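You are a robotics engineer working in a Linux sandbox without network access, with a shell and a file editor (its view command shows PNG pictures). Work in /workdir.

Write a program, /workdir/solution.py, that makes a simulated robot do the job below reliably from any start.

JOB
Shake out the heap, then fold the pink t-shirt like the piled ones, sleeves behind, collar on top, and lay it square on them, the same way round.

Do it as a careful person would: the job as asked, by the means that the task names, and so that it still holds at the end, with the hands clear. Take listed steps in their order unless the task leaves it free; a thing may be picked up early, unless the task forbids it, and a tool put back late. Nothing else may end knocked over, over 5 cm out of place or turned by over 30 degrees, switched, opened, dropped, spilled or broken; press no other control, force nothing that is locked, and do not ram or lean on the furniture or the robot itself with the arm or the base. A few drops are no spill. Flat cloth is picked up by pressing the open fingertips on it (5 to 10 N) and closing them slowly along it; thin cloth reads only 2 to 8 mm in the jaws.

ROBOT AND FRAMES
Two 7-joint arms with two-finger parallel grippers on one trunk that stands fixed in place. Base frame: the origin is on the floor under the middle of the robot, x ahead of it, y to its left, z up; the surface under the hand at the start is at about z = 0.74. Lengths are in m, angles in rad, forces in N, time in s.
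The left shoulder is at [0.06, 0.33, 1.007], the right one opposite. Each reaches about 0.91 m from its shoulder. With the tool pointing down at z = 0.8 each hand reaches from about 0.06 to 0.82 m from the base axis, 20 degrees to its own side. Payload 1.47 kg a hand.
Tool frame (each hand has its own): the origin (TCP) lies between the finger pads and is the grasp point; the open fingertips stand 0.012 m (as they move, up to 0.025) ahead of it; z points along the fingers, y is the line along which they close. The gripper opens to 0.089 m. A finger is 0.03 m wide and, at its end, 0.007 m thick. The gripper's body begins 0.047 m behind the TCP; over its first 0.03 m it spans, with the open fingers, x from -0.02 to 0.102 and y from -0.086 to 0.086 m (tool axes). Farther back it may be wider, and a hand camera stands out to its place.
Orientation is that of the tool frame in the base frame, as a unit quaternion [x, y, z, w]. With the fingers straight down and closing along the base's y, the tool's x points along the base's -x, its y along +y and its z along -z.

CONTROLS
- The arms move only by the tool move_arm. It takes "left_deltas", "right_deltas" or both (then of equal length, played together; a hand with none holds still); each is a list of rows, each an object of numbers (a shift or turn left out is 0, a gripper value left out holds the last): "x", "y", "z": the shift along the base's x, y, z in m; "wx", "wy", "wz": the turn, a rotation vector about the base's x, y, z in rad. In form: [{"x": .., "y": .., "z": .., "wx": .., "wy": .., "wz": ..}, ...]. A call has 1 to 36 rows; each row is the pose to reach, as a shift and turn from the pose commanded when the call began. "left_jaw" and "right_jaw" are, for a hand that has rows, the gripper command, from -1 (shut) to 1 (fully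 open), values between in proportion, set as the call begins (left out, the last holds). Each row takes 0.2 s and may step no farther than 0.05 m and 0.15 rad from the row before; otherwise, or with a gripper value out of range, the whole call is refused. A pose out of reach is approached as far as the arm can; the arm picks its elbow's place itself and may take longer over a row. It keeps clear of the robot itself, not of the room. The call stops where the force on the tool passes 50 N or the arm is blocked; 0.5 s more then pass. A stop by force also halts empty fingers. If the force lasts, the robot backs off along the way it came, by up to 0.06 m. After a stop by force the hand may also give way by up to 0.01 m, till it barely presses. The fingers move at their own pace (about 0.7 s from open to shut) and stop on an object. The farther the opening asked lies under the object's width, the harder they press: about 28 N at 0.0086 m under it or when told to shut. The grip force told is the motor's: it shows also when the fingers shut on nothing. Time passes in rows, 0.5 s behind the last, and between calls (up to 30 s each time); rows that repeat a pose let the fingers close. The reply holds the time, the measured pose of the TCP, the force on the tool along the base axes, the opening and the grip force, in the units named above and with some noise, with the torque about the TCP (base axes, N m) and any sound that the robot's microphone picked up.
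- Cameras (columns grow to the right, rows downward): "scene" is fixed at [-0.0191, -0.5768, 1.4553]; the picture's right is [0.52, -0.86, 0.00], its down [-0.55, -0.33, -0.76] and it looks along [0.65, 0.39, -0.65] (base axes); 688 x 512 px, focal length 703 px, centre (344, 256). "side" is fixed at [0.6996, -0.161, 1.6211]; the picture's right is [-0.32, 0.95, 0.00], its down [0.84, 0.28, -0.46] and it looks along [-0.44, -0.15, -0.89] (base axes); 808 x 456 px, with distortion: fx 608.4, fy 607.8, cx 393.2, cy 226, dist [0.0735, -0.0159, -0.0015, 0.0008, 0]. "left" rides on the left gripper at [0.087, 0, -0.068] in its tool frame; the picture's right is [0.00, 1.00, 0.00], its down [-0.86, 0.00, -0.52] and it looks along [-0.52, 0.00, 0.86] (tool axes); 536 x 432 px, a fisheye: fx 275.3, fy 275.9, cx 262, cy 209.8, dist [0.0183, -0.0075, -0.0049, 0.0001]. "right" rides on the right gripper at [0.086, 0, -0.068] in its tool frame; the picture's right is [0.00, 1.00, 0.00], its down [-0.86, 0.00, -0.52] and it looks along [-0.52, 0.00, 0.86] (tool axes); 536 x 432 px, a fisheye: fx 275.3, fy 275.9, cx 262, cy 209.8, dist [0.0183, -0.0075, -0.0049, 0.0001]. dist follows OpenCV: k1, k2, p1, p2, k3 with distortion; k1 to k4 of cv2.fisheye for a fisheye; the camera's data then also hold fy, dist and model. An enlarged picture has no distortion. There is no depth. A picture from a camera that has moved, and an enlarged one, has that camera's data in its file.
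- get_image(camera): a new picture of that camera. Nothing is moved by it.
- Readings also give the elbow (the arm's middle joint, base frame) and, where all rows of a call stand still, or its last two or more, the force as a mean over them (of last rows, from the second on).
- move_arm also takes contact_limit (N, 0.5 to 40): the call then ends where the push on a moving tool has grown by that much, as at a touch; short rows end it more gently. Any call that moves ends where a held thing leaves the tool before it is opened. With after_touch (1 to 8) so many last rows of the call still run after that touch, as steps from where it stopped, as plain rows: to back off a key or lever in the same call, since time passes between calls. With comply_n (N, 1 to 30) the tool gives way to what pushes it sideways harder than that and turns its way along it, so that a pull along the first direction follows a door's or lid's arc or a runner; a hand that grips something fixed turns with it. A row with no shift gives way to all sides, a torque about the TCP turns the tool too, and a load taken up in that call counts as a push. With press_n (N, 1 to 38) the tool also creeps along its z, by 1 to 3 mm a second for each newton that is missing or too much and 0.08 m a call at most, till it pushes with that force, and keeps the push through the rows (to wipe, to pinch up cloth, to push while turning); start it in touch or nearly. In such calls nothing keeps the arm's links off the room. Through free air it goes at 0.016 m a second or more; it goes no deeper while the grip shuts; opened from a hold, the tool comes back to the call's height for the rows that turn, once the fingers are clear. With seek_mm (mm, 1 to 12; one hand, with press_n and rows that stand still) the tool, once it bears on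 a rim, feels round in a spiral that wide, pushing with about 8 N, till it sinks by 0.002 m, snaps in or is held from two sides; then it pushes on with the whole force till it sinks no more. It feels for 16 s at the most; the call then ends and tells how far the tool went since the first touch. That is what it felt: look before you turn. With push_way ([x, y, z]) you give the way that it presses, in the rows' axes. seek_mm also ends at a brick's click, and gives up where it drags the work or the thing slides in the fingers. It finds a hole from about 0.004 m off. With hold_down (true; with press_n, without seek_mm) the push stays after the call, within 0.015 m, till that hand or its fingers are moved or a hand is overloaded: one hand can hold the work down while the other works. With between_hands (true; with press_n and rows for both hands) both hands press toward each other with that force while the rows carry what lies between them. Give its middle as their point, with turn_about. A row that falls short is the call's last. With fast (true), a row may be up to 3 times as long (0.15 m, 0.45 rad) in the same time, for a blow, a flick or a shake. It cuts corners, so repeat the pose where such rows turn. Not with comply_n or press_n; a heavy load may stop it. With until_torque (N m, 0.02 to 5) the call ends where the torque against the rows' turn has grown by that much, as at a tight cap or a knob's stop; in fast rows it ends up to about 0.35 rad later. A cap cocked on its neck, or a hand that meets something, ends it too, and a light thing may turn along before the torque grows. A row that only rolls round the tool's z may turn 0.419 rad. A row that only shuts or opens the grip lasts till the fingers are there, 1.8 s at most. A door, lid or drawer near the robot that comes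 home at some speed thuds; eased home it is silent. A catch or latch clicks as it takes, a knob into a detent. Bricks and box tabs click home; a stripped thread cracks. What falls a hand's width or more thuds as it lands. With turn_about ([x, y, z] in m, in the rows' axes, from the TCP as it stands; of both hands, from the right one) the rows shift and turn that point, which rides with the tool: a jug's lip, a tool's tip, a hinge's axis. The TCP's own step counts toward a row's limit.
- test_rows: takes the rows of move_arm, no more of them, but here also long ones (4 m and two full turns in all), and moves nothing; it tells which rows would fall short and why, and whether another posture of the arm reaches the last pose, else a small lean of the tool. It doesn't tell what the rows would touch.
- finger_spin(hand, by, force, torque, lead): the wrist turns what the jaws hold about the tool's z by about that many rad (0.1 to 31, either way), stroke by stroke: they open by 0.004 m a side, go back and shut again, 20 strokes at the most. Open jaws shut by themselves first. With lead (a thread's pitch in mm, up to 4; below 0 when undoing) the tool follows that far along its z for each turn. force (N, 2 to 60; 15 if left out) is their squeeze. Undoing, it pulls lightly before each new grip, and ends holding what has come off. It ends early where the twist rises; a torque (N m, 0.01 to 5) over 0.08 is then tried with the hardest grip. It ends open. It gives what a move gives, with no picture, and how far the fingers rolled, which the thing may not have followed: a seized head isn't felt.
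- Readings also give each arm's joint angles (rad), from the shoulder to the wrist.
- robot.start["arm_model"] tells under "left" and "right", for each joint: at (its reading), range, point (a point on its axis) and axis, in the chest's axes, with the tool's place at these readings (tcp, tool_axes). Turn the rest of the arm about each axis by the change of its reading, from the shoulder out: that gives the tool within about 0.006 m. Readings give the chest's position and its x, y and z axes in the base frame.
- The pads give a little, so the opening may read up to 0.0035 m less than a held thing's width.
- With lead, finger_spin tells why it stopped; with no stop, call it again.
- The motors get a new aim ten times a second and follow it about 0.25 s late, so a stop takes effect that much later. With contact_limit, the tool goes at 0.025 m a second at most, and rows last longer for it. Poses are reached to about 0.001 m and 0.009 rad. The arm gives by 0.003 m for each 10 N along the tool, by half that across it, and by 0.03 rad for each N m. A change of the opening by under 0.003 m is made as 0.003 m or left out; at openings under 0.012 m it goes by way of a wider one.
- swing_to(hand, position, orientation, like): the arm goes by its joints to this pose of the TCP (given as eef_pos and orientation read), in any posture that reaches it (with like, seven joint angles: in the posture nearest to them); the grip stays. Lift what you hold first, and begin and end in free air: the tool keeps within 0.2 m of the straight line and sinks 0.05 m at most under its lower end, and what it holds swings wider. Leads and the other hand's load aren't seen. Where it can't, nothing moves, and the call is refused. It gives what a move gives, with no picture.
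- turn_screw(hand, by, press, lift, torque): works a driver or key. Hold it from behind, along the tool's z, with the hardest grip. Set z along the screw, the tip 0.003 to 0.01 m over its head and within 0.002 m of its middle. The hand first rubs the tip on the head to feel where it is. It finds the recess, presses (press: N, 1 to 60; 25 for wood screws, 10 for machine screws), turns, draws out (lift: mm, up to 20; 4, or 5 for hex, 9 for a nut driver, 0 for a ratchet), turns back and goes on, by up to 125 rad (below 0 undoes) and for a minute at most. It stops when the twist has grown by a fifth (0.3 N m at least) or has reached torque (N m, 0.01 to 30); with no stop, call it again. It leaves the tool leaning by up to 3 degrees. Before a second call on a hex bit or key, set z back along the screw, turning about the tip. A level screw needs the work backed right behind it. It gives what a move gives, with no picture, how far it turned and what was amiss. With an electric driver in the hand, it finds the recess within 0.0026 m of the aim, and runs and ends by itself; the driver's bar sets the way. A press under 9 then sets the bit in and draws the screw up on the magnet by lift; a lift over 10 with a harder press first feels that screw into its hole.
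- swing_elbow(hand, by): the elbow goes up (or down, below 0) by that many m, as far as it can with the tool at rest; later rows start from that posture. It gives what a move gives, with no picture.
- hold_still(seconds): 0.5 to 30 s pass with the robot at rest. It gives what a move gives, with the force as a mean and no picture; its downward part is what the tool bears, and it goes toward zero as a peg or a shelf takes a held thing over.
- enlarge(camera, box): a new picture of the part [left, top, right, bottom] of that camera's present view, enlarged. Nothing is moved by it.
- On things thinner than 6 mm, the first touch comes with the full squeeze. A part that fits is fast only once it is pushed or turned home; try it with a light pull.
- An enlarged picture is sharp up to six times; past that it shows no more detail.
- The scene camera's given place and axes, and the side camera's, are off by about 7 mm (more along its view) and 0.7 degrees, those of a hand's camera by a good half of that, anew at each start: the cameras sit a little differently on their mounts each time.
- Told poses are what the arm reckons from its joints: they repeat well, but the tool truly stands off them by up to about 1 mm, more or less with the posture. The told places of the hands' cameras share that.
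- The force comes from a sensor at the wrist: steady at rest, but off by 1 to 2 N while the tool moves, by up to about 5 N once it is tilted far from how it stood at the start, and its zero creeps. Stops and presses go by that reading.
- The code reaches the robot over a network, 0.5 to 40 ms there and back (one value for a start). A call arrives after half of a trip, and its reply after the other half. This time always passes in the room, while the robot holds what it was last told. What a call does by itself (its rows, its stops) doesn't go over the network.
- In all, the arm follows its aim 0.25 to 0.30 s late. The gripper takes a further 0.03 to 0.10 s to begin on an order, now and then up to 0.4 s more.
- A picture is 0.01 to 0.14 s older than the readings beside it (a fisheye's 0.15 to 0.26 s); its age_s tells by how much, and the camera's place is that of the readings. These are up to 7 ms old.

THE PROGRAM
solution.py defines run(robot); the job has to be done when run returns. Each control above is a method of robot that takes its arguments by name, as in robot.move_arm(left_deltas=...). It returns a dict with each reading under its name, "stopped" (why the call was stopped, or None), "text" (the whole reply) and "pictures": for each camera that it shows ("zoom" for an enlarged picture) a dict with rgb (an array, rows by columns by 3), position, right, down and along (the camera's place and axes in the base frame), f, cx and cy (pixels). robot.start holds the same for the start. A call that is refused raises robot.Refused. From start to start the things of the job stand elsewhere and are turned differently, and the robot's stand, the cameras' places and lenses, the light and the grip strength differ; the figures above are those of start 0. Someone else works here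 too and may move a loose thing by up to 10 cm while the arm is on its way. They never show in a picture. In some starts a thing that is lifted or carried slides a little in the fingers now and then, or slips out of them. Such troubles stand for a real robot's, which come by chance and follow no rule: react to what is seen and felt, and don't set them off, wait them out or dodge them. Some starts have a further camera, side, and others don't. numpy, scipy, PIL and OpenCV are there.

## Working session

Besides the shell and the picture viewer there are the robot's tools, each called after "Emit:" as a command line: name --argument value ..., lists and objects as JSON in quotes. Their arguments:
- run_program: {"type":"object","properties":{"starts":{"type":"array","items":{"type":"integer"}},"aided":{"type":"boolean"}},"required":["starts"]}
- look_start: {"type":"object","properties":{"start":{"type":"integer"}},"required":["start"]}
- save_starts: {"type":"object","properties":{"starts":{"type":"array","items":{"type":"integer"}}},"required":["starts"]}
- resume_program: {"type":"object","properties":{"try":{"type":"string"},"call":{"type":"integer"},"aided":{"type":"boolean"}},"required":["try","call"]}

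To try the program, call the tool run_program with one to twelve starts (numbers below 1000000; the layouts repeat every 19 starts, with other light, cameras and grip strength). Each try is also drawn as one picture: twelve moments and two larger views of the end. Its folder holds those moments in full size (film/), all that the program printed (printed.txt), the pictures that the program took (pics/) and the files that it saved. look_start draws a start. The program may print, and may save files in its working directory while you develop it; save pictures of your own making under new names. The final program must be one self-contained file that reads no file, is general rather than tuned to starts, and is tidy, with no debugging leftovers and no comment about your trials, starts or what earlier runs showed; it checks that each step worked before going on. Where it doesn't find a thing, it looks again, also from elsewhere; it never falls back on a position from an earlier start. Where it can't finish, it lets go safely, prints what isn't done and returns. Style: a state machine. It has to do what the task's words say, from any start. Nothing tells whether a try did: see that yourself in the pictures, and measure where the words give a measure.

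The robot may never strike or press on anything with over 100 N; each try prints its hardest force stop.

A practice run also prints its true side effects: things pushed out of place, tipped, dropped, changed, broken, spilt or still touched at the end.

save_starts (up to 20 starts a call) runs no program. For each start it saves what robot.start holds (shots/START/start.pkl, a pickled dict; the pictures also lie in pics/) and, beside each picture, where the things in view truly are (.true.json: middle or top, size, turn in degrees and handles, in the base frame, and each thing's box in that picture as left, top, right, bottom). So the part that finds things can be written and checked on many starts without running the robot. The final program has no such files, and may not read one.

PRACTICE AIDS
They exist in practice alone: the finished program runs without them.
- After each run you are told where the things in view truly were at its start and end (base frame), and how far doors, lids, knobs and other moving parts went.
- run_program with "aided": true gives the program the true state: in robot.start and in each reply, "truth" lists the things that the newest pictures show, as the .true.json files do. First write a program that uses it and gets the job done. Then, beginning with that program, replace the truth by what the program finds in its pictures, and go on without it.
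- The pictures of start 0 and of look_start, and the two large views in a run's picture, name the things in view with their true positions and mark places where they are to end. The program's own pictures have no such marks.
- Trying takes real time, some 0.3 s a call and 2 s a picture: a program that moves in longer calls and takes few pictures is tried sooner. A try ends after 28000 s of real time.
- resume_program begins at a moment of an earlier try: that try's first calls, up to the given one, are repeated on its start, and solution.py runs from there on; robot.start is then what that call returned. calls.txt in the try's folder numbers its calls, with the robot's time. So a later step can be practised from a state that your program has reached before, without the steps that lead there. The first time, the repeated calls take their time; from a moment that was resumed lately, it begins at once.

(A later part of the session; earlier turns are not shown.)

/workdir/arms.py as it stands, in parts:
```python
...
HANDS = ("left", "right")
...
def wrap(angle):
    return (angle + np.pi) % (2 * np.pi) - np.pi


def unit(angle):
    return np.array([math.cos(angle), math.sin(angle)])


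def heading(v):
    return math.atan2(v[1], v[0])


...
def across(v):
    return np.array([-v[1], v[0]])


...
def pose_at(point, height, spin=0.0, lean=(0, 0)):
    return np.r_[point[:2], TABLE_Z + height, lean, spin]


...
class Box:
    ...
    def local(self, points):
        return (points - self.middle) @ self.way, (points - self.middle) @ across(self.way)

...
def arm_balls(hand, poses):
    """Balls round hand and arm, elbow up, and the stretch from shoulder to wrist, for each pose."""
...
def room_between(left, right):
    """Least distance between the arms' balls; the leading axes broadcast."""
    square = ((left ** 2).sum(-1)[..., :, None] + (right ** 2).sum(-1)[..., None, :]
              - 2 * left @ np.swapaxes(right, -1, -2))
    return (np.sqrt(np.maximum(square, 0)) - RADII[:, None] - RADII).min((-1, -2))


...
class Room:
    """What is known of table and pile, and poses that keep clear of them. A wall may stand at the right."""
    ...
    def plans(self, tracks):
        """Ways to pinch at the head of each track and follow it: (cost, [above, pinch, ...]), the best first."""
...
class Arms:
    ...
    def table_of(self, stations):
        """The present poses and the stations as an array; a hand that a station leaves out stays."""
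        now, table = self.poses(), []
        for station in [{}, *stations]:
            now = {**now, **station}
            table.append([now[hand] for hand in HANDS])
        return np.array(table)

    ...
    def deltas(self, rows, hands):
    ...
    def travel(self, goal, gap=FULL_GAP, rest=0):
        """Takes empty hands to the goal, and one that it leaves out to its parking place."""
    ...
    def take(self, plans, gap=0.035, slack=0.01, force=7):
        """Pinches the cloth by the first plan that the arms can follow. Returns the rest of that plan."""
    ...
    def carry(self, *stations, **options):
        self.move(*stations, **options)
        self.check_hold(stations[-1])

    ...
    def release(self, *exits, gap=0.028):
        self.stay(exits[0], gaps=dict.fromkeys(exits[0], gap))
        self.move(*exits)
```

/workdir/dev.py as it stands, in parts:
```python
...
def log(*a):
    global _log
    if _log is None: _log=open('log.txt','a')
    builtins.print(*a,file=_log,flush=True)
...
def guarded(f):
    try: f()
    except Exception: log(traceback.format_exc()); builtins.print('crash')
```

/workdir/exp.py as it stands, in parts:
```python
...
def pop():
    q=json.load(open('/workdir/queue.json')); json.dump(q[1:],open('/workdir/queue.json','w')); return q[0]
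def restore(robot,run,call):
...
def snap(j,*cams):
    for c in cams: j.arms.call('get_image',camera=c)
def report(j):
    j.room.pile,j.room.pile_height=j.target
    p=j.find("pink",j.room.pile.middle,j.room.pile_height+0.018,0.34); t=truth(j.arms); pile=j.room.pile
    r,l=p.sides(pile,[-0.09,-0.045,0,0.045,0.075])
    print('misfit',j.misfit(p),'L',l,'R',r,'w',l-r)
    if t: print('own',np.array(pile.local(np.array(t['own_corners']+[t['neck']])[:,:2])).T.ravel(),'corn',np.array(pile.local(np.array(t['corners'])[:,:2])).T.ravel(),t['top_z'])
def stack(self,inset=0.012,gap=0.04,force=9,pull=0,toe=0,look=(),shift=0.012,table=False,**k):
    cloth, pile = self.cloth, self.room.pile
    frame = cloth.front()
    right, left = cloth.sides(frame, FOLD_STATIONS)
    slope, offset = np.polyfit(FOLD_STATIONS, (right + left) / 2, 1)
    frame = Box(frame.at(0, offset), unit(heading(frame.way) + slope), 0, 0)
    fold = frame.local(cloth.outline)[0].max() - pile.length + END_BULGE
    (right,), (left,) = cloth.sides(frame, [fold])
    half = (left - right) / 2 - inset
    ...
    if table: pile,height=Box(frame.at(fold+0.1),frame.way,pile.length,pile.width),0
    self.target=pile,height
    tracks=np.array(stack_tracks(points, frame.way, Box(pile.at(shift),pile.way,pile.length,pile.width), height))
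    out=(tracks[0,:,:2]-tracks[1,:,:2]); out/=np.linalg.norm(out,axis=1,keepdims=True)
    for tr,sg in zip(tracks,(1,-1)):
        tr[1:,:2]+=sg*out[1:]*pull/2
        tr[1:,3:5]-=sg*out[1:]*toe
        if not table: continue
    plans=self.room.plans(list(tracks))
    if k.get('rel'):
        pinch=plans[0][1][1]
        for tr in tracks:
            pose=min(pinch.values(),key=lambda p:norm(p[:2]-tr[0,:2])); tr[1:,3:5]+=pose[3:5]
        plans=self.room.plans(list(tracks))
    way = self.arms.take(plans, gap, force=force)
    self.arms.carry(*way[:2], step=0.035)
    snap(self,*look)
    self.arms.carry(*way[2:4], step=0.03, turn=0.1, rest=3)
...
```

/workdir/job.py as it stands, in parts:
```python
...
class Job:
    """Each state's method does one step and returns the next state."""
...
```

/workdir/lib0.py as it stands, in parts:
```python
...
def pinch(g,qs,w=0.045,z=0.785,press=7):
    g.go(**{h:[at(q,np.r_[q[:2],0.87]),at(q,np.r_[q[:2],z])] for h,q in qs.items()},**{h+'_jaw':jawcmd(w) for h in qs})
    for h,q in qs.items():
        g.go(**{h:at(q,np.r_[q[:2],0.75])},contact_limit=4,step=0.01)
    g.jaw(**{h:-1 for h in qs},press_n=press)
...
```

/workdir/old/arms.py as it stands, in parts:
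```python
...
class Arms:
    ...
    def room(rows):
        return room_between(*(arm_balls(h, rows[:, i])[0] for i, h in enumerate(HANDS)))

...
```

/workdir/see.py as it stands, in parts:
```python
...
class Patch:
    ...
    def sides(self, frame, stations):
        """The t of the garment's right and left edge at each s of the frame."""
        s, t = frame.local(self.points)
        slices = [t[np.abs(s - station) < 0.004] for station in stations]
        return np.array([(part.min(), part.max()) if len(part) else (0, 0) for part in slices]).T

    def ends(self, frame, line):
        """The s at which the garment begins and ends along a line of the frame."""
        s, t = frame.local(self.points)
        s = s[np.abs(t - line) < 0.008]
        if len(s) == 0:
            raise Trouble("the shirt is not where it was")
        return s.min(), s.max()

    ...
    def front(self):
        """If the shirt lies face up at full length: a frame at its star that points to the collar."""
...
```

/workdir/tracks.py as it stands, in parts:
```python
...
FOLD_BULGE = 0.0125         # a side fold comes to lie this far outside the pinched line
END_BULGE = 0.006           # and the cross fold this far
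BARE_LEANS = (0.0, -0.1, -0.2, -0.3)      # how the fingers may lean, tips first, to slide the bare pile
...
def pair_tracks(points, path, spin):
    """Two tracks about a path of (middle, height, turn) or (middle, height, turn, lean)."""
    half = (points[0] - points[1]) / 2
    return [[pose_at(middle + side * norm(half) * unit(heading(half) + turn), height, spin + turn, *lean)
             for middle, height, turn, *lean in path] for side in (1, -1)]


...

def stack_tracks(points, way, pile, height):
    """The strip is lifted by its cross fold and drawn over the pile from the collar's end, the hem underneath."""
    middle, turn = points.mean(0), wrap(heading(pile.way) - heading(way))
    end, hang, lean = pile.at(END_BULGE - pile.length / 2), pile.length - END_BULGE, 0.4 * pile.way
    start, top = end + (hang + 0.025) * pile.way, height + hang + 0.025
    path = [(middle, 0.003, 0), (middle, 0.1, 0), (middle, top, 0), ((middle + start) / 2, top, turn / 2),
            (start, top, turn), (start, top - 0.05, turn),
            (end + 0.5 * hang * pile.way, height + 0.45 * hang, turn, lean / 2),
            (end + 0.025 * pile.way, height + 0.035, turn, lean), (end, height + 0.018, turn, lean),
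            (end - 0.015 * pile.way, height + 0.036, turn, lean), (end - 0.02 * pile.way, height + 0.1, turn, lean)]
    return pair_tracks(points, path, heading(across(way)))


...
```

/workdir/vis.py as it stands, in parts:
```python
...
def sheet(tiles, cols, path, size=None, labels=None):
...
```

```bash
cd /workdir && python - <<'E'
s=open('tracks.py').read()
s=s.replace('''    end, hang, lean = pile.at(END_BULGE - pile.length / 2), pile.length - END_BULGE, 0.4 * pile.way
    start, top = end + (hang + 0.025) * pile.way, height + hang + 0.025
''','''    end, hang, lean = pile.at(END_BULGE - pile.length / 2), pile.length - END_BULGE, tilt * pile.way
    start, top = end + (hang + 0.015) * pile.way, height + hang + 0.03
''').replace("def stack_tracks(points, way, pile, height):","def stack_tracks(points, way, pile, height, tilt=0.3):").replace("END_BULGE = 0.006 ","END_BULGE = 0.014 ")
open('tracks.py','w').write(s)
E
cat > t4.py <<'E'
from job import *
import sys,time
from multiprocessing import Pool
def f(a):
    u,h,x,y=a; r=Room(); r.pile=p=Box((x,y),unit(math.radians(h)),0.224,0.187); r.pile_height=0.04
    box=Box((0.48,0.08),unit(math.radians(u)),.44,.19)
    P=r.plans(stack_tracks(np.array([box.at(0,0.028),box.at(0,-0.028)]),box.way,p,0.04))
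    if not P: return '   -   '
    w=P[0][1][-3]; c=''.join('o' if (unit(w[h_][5])@(w[h_][:2]-w[OTHER[h_]][:2]))>0 else 'i' for h_ in HANDS)
    return f'{P[0][0]:4.1f}{c} '
X=[0.33,0.39,0.45,0.51,0.57]; Y=[-0.2,-0.27,-0.34,-0.41,-0.48]
if __name__=='__main__':
  with Pool() as p:
    for u in (0,90,-90):
        R={h:p.map(f,[(u,h,x,y) for x in X for y in Y]) for h in (-30,0,30)}
        print('u',u,'heads -30,0,30; cols y',Y)
        for i,x in enumerate(X): print(x,' | '.join(''.join(R[h][i*5:i*5+5]) for h in R))
E
nproc; time OMP_NUM_THREADS=1 python t4.py
```

```text
2
u 0 heads -30,0,30; cols y [-0.2, -0.27, -0.34, -0.41, -0.48]
0.33    -      -    1.3oo  1.4oo    -    |  1.5oo    -      -      -      -    |    -      -      -      -      -   
0.39    -    1.3oo  1.2oo    -      -    |  1.4oo  1.4oo  1.4oo    -      -    |    -      -      -      -      -   
0.45  1.2oo  1.1oo  1.2oo    -      -    |  1.3oo  1.3oo  1.4oo  1.5oo    -    |    -      -      -      -      -   
0.51  1.2oo  1.2oo    -      -      -    |  1.2oo  1.3oo  1.4oo    -      -    |    -      -      -      -      -   
0.57  1.2oo    -      -      -      -    |  1.2oo  1.3oo    -      -      -    |    -      -      -      -      -   
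u 90 heads -30,0,30; cols y [-0.2, -0.27, -0.34, -0.41, -0.48]
0.33    -      -      -      -      -    |    -      -      -      -      -    |    -      -      -      -      -   
0.39    -      -      -      -      -    |    -      -      -      -      -    |    -      -      -      -      -   
0.45    -      -      -      -      -    |    -      -      -      -      -    |    -      -      -      -      -   
0.51    -      -      -      -      -    |    -      -      -      -      -    |    -      -      -      -      -   
0.57    -      -      -      -      -    |    -      -      -      -      -    |    -      -      -      -      -   
u -90 heads -30,0,30; cols y [-0.2, -0.27, -0.34, -0.41, -0.48]
0.33    -      -      -      -      -    |    -      -      -      -      -    |    -      -      -      -      -   
0.39    -      -      -      -      -    |    -      -      -      -      -    |    -      -      -      -      -   
0.45    -      -      -      -      -    |    -      -      -      -      -    |    -      -      -      -      -   
0.51  1.6oo    -      -      -      -    |    -      -      -      -      -    |    -      -      -      -      -   
0.57    -      -      -      -      -    |    -      -      -      -      -    |    -      -      -      -      -   
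real	0m18.156s
user	0m27.916s
sys	0m4.914s
```

```bash
cd /workdir && python - <<'E'
s=open('exp.py').read()
s=s.replace("    plans=self.room.plans(list(tracks))\n    if k.get('rel'):","""    if k.get('one'):
        tracks=tracks.mean(0,keepdims=True); tracks[:,:,5]+=k.get('spin',0)
    plans=self.room.plans(list(tracks))
    if k.get('rel'):""")
s=s.replace("shift=0.012,","shift=0.004,")
open('exp.py','w').write(s)
E
cat > solution.py <<'E'
import sys
sys.path.insert(0,'/workdir')
from exp import *
def run(robot):
    def f():
        k=pop(); print(k); j=restore(robot,'022_start80',88); stack(j,**k); report(j)
    guarded(f)
E
echo '[{"table":1,"one":1,"look":["scene"]},{"table":1,"one":1,"gap":0.075,"look":["scene"]}]' > queue.json
```

```text
(no output)
```

Emit:
resume_program --try "022_start80" --call 88 --aided true

```text
start 80: the program ran to its end; ended at 188 s after 14 calls; force stops 0; side effects: tee pile was pushed out of place; picture: runs/032_start80/film.png
truly, at the start (base frame, m): pink t-shirt middle [0.593, -0.066, 0.766], its own corners (two of the hem, then the upper outer ends) [[0.607, -0.079, 0.741], [0.598, -0.013, 0.741], [0.592, 0.029, 0.745], [0.625, -0.16, 0.741]], the middle of its top edge [0.638, 0.04, 0.741], 24% lying open; folded teal t-shirt middle [0.61, -0.306, 0.771], turned -89.0 degrees; folded purple t-shirt middle [0.617, -0.305, 0.75], turned -90.0 degrees
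truly, at the end (base frame, m): pink t-shirt middle [0.528, 0.169, 0.76], its own corners (two of the hem, then the upper outer ends) [[0.421, 0.226, 0.744], [0.59, 0.2, 0.741], [0.607, 0.223, 0.741], [0.467, 0.246, 0.741]], the middle of its top edge [0.561, 0.239, 0.742], 26% lying open
{'table': 1, 'one': 1, 'look': ['scene']}
misfit [-0.007 -0.004  0.019  0.049] L [0.044 0.06  0.079 0.102 0.111] R [-0.064 -0.113 -0.141 -0.088 -0.095] w [0.108 0.173 0.22  0.19  0.205]
own [ 0.072  0.101  0.042 -0.067  0.065 -0.085  0.091  0.055  0.082 -0.039] corn [ 0.092  0.112 -0.105  0.024 -0.014 -0.141  0.099 -0.07 ] 0.799
```

```bash
cd /workdir && grep -h "\[[45678] " runs/032_start80/log.txt| cut -c1-170; python -c "
import cv2,glob
from vis import sheet
I=[cv2.imread(f)[100:480,170:550,::-1] for f in sorted(glob.glob('runs/032_start80/pics/*_scene.png'))[-2:]]+[cv2.imread(glob.glob(f'runs/032_start80/top*jpg')[0])[:,:,::-1]]
sheet(I,3,'v/a.jpg',(380,380))
"
```

```text
  [4 t=172.0] l[0.529 0.057 0.742] [0. 0. 0.] F[-2.  2. 10.] g0.0409 E [-0.5   1.23] 
  [5 t=174.2] l[0.53  0.055 0.743] [ 0. -0.  0.] F[-0.  0.  9.] g0.0036 E [-0.5   1.23] 
  [6 t=176.1] l[0.523 0.058 0.975] [-0.  0.  0.] F[-0.  0. -2.] g0.0036 E [-0.5   1.23] 
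  [8 t=178.9] l[0.521 0.289 0.983] [-0.  0.  0.] F[-0. -0. -1.] g0.0036 E [-0.5   1.23] 
```

View /workdir/v/a.jpg

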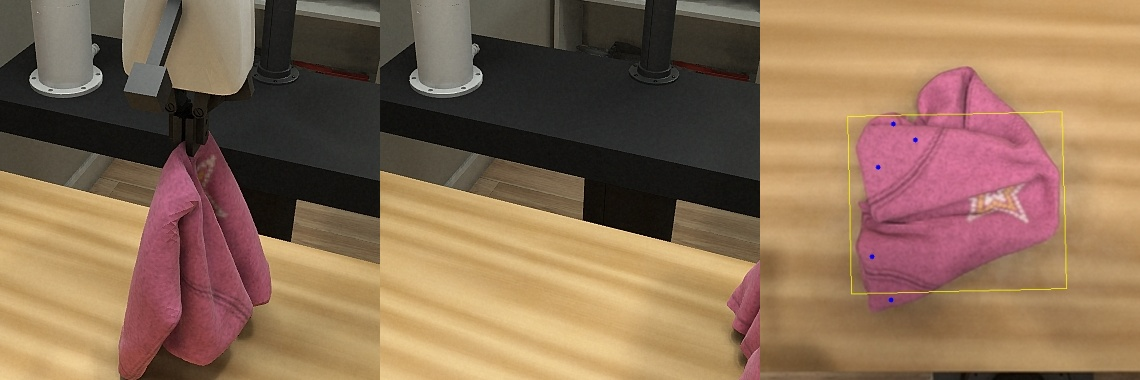

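```bash
cd /workdir
cat >> exp.py <<'E'
def strip_frame(cloth):
    frame = cloth.front()
    right, left = cloth.sides(frame, FOLD_STATIONS)
    slope, offset = np.polyfit(FOLD_STATIONS, (right + left) / 2, 1)
    return Box(frame.at(0, offset), unit(heading(frame.way) + slope), 0, 0)
def zfold(self,t=0.068,gap=0.035,force=9,look=(),inn=0.02,**k):
    cloth,pile=self.cloth,self.room.pile; frame=strip_frame(cloth); way=frame.way
    s=min(cloth.ends(frame,x)[1] for x in (t,-t))-inn; hem=cloth.ends(frame,0)[0]; top=frame.local(cloth.outline)[0].max()
    points=np.array([frame.at(s,t),frame.at(s,-t)]); m=points.mean(0); L=s-hem
    T=Box(frame.at(top-0.16),way,pile.length,pile.width); self.target=T,0
    end=T.at(T.length/2-(top-s)); a=T.length-(top-s); fold=T.at(-T.length/2); b=L-a-0.012; land=fold+b*way
    path=[(m,0.003,0),(m-0.03*way,0.1,0),(m-0.12*way,0.33,0),(land,L+0.03,0),(land,L-0.005,0),(land-0.06*way,L-0.04,0),(fold-0.012*way,a+0.02,0),(fold+0.5*a*way,0.6*a+0.02,0),(end-0.02*way,0.05,0),(end,0.025,0),(end+0.01*way,0.1,0)]
    w=self.arms.take(self.room.plans(pair_tracks(points,path,heading(across(way)))),gap,force=force)
    self.arms.carry(*w[:3],step=0.035,rest=3); snap(self,*look)
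    self.arms.carry(*w[3:6],step=0.025); snap(self,*look)
    self.arms.carry(*w[6:-1],step=0.025)
    self.arms.release(w[-1],gap=0.025)
def transfer(self,t=0.07,gap=0.04,force=10,inn=0.024,look=(),**k):
    T=self.room.pile; P=self.realpile; h=self.realheight; self.room.pile,self.room.pile_height=P,h
    packet=self.packet; way=T.way; r,l=packet.sides(T,[0,0.06]); frame=Box(T.at(0,(r+l).mean()/2),way,0,0)
    s=min(packet.ends(frame,x)[1] for x in (t,-t))-inn; a=s-packet.ends(frame,0)[0]
    points=np.array([frame.at(s,t),frame.at(s,-t)]); m=points.mean(0); turn=wrap(heading(P.way)-heading(way))
    fold=P.at(-P.length/2); end=fold+a*P.way; start=fold-0.01*P.way; top=h+a+0.04
    path=[(m,0.003,0),(m-0.03*way,0.1,0),(m-0.1*way,top,0),((m-0.1*way+start)/2,top,turn/2),(start,top,turn),(start,top-0.04,turn),(start+0.55*a*P.way,h+0.55*a,turn),(end-0.02*P.way,h+0.045,turn),(end,h+0.02,turn),(end+0.01*P.way,h+0.1,turn)]
    w=self.arms.take(self.room.plans(pair_tracks(points,path,heading(across(way)))),gap,force=force,slack=0.025)
    self.arms.carry(*w[:2],step=0.035); snap(self,*look)
    self.arms.carry(*w[2:4],step=0.03,turn=0.1,rest=3)
    self.arms.carry(*w[4:-1],step=0.025)
    self.arms.release(w[-1],gap=0.028); self.target=P,h
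E
python - <<'E'
s=open('/workdir/exp.py').read()
s=s.replace("    j.room.pile,j.room.pile_height=j.target\n","    j.realpile,j.realheight=j.room.pile,j.room.pile_height\n    j.room.pile,j.room.pile_height=j.target\n").replace("    r,l=p.sides(pile,[-0.09","    j.packet=p; r,l=p.sides(pile,[-0.09")
open('/workdir/exp.py','w').write(s)
E
cat > solution.py <<'E'
import sys
sys.path.insert(0,'/workdir')
from exp import *
def run(robot):
    def f():
        K=pop(); j=restore(robot,'022_start80',88)
        for k in K: print(k); globals()[k['f']](j,**k); report(j)
    guarded(f)
E
echo '[[{"f":"zfold","look":["scene"]},{"f":"transfer","look":["scene"]}]]' > queue.json
```

```text
(no output)
```

Emit:
resume_program --try "022_start80" --call 88 --aided true

```text
start 80: the program ran to its end; ended at 221 s after 27 calls; force stops 0; side effects: tee pile was pushed out of place; picture: runs/033_start80/film.png
truly, at the start (base frame, m): pink t-shirt middle [0.593, -0.066, 0.766], its own corners (two of the hem, then the upper outer ends) [[0.607, -0.079, 0.741], [0.598, -0.013, 0.741], [0.592, 0.029, 0.745], [0.625, -0.16, 0.741]], the middle of its top edge [0.638, 0.04, 0.741], 24% lying open; folded teal t-shirt middle [0.61, -0.306, 0.771], turned -89.0 degrees; folded purple t-shirt middle [0.617, -0.305, 0.75], turned -90.0 degrees
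truly, at the end (base frame, m): pink t-shirt middle [0.474, -0.305, 0.786], its own corners (two of the hem, then the upper outer ends) [[0.39, -0.187, 0.748], [0.48, -0.217, 0.748], [0.48, -0.429, 0.791], [0.442, -0.176, 0.741]], the middle of its top edge [0.59, -0.309, 0.783], 35% lying open; folded teal t-shirt middle [0.515, -0.329, 0.771], turned -72.0 degrees; folded purple t-shirt middle [0.521, -0.324, 0.75], turned -73.0 degrees
{'f': 'zfold', 'look': ['scene']}
misfit [-0.004 -0.006  0.049  0.018] L [0.101 0.142 0.137 0.131 0.124] R [-0.106 -0.11  -0.104 -0.094 -0.09 ] w [0.207 0.252 0.24  0.225 0.215]
own [ 0.086  0.116  0.072 -0.068 -0.061 -0.046 -0.055  0.146  0.103  0.01 ] corn [ 0.089  0.126 -0.069  0.145 -0.086 -0.104  0.099 -0.079] 0.79
{'f': 'transfer', 'look': ['scene']}
misfit [-0.018  0.033  0.066  0.016] L [0.146 0.142 0.147 0.116 0.102] R [-0.097 -0.105 -0.11  -0.107 -0.102] w [0.242 0.247 0.257 0.223 0.204]
own [-0.072  0.177  0.003  0.12  -0.066 -0.081 -0.02   0.171  0.077 -0.003] corn [-0.161  0.119 -0.085 -0.108  0.079 -0.097 -0.028  0.18 ] 0.831
```

```bash
cd /workdir && grep -h "^  \[" runs/033_start80/log.txt| cut -c1-150 | sed -n '4,8p;14,18p'; python -c "
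import cv2,glob
from vis import sheet
I=[cv2.imread(f)[0:512,170:682,::-1] for f in sorted(glob.glob('runs/033_start80/pics/*_scene.png'))[-3:]]+[cv2.imread(f)[:,:,::-1] for f in sorted(glob.glob(f'runs/033_start80/top*jpg'))]
sheet(I,5,'v/a.jpg',(360,360))
"
```

```text
  [5 t=175.7] l[0.59  0.24  0.746] [-0.2 -0.   0. ] F[-0. -2. 10.] g0.0036 | r[0.459 0.24  0.749] [0.4 0.  0. ] F[-1.  0.  9.] g0.0043 E [-0.09  1.15]
  [6 t=179.6] l[0.588 0.197 1.172] [ 0.  -0.4  0. ] F[-1.  0. -0.] g0.0029 | r[0.454 0.189 1.169] [0.4 0.2 0. ] F[-1.  1. -0.] g0.004 E [-0.2   1.27] 
  [8 t=182.9] l[ 0.596 -0.016  0.958] [-0.1 -0.3  0. ] F[-1.  0. -0.] g0.0029 | r[ 0.46  -0.018  0.958] [0.3 0.2 0. ] F[-1.  1. -1.] g0.004 E [-0.34  
  [10 t=186.7] l[0.591 0.196 0.765] [-0.3 -0.2  0. ] F[-0. -0. -0.] g0.0029 | r[0.456 0.191 0.765] [0.3 0.1 0. ] F[-1.  1. -0.] g0.004 E [-0.13  1.2 ]
  [11 t=188.4] l[0.591 0.196 0.765] [-0.3 -0.2  0. ] F[-0. -0. -0.] g0.0248 | r[0.455 0.192 0.765] [0.3 0.1 0. ] F[-1.  1. -0.] g0.0252 E [-0.13  1.2 
  [19 t=203.9] l[0.456 0.177 0.755] [0.8 0.  0. ] F[-2. -1. 12.] g0.0036 | r[0.583 0.184 0.746] [0.2 0.  0. ] F[ 0. -1. 10.] g0.0072 E [-0.11  1.09] 
  [20 t=207.7] l[0.436 0.081 0.992] [ 0.3 -0.3  0. ] F[ 0.  0. -0.] g0.0032 | r[0.576 0.08  0.987] [-0.1  0.2  0. ] F[-1.  1. -0.] g0.004 E [-0.21  1.
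  [22 t=212.6] l[ 0.378 -0.304  0.997] [ 0.1 -0.3 -1.2] F[ 0. -0. -0.] g0.0029 | r[ 0.423 -0.436  0.997] [-0.   0.3 -1.2] F[-1.  2. -0.] g0.0036 E [-0
  [23 t=215.7] l[ 0.554 -0.244  0.799] [ 0.2 -0.2 -1.2] F[ 0.  0. -0.] g0.0029 | r[ 0.599 -0.376  0.8  ] [-0.1  0.3 -1.2] F[-2.  1.  0.] g0.0036 E [-0
  [24 t=216.9] l[ 0.554 -0.244  0.8  ] [ 0.2 -0.2 -1.2] F[ 0.  0. -0.] g0.0281 | r[ 0.599 -0.376  0.8  ] [-0.1  0.3 -1.2] F[-1.  1.  0.] g0.0275 E [-0
```

View /workdir/v/a.jpg

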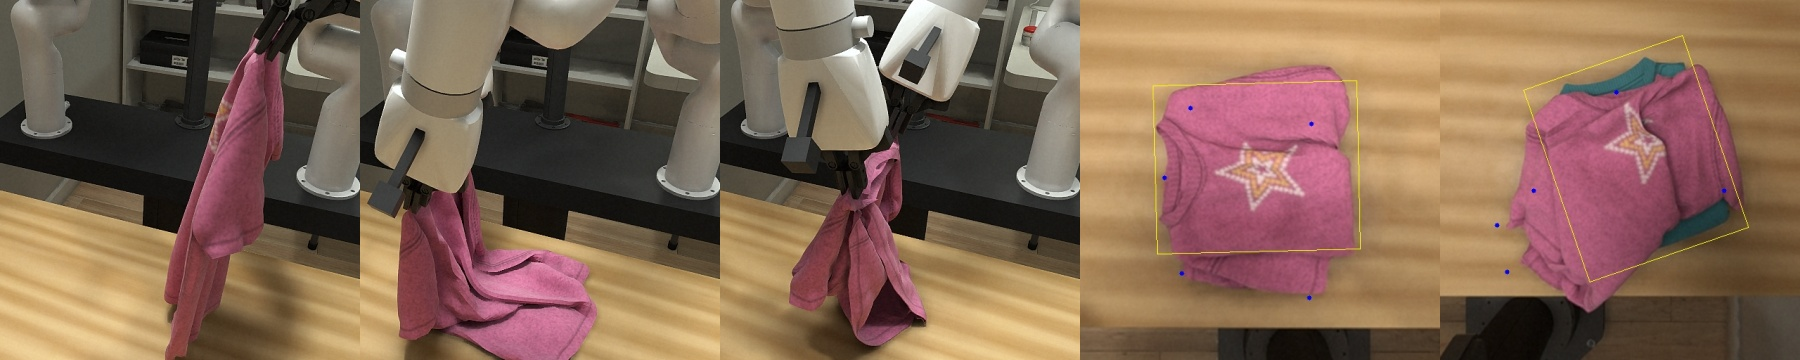

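```bash
cd /workdir
cat > solution.py <<'E'
import sys,re
sys.path.insert(0,'/workdir')
from dev import *
def run(robot):
    def f():
        j=Job(robot); a=j.arms
        for name,sl,sr in (('oo',np.pi/2,-np.pi/2),('io',-np.pi/2,-np.pi/2),('oi',np.pi/2,np.pi/2)):
            a.travel({'left':pose_at((0.45,0.16),0.2,sl),'right':pose_at((0.45,-0.16),0.2,sr)},0.04)
            for tl in (0,0.2,0.4,0.6,0.8):
                out=[]
                for tr in (0,0.2,0.4,0.6):
                    S=np.arange(0.2,0.025,-0.005)
                    st=[{'left':pose_at((0.45,s/2),0.2,sl,(0,-tl)),'right':pose_at((0.45,-s/2),0.2,sr,(0,tr))} for s in S]
                    T=a.table_of(st)[1:]; txt=robot.test_rows(**a.deltas(T,HANDS))['text']
                    m=re.findall(r'fall short: row (\d+)',txt); k=min(map(int,m))-2 if m else len(S)-1
                    room=room_between(arm_balls('left',T[:,0])[0],arm_balls('right',T[:,1])[0])
                    out.append(f'{S[max(k,0)]*1000:4.0f}({room[max(k,0)]*1000:3.0f})')
                    if m: log(name,tl,tr,txt[:260].replace('\n',' '))
                print(name,tl,*out)
    guarded(f)
E
```

```text
(no output)
```

Emit:
run_program --starts '[0]' --aided true

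```text
start 0: the program ran to its end; ended at 12 s after 63 calls; force stops 0; side effects: none; picture: runs/034_start0/film.png
truly, at the start (base frame, m): pink t-shirt middle [0.555, -0.416, 0.766], its own corners (two of the hem, then the upper outer ends) [[0.572, -0.425, 0.741], [0.543, -0.364, 0.741], [0.525, -0.326, 0.745], [0.614, -0.496, 0.741]], the middle of its top edge [0.565, -0.302, 0.741], 23% lying open; folded teal t-shirt middle [0.441, -0.633, 0.771], turned -89.0 degrees; folded purple t-shirt middle [0.448, -0.632, 0.75], turned -90.0 degrees
truly, at the end (base frame, m): pink t-shirt middle [0.555, -0.416, 0.766], its own corners (two of the hem, then the upper outer ends) [[0.572, -0.425, 0.741], [0.543, -0.364, 0.741], [0.525, -0.326, 0.745], [0.614, -0.496, 0.741]], the middle of its top edge [0.565, -0.302, 0.741], 23% lying open
oo 0   30(-82)   30(-41)   30(-44)   30(-22)
oo 0.2   30(-41)   30(-49)   30(-23)   30(  1)
oo 0.4   30(-44)   30(-23)   30(  1)   30(  7)
oo 0.6   30(-22)   30(  1)   30(  7)   30( 12)
oo 0.8   30(  0)   30(  6)   30( 12)   30( 17)
io 0   30(-82)   30(-40)   30(-38)   30(-42)
io 0.2   30(-41)   30(-41)   30(-44)   30(-35)
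io 0.4   30(-43)   30(-45)   30(-41)   30(-28)
io 0.6   30(-45)   30(-46)   30(-29)   30( -4)
io 0.8   30(-48)   30(-30)   30( -4)   30( 17)
oi 0   30(-82)   30(-41)   30(-43)   30(-45)
oi 0.2   30(-40)   30(-41)   30(-45)   30(-46)
oi 0.4   30(-38)   30(-44)   30(-41)   30(-29)
oi 0.6   30(-42)   30(-35)   30(-28)   30( -4)
oi 0.8   30(-30)   30(-26)   30( -4)   30( 17)
```

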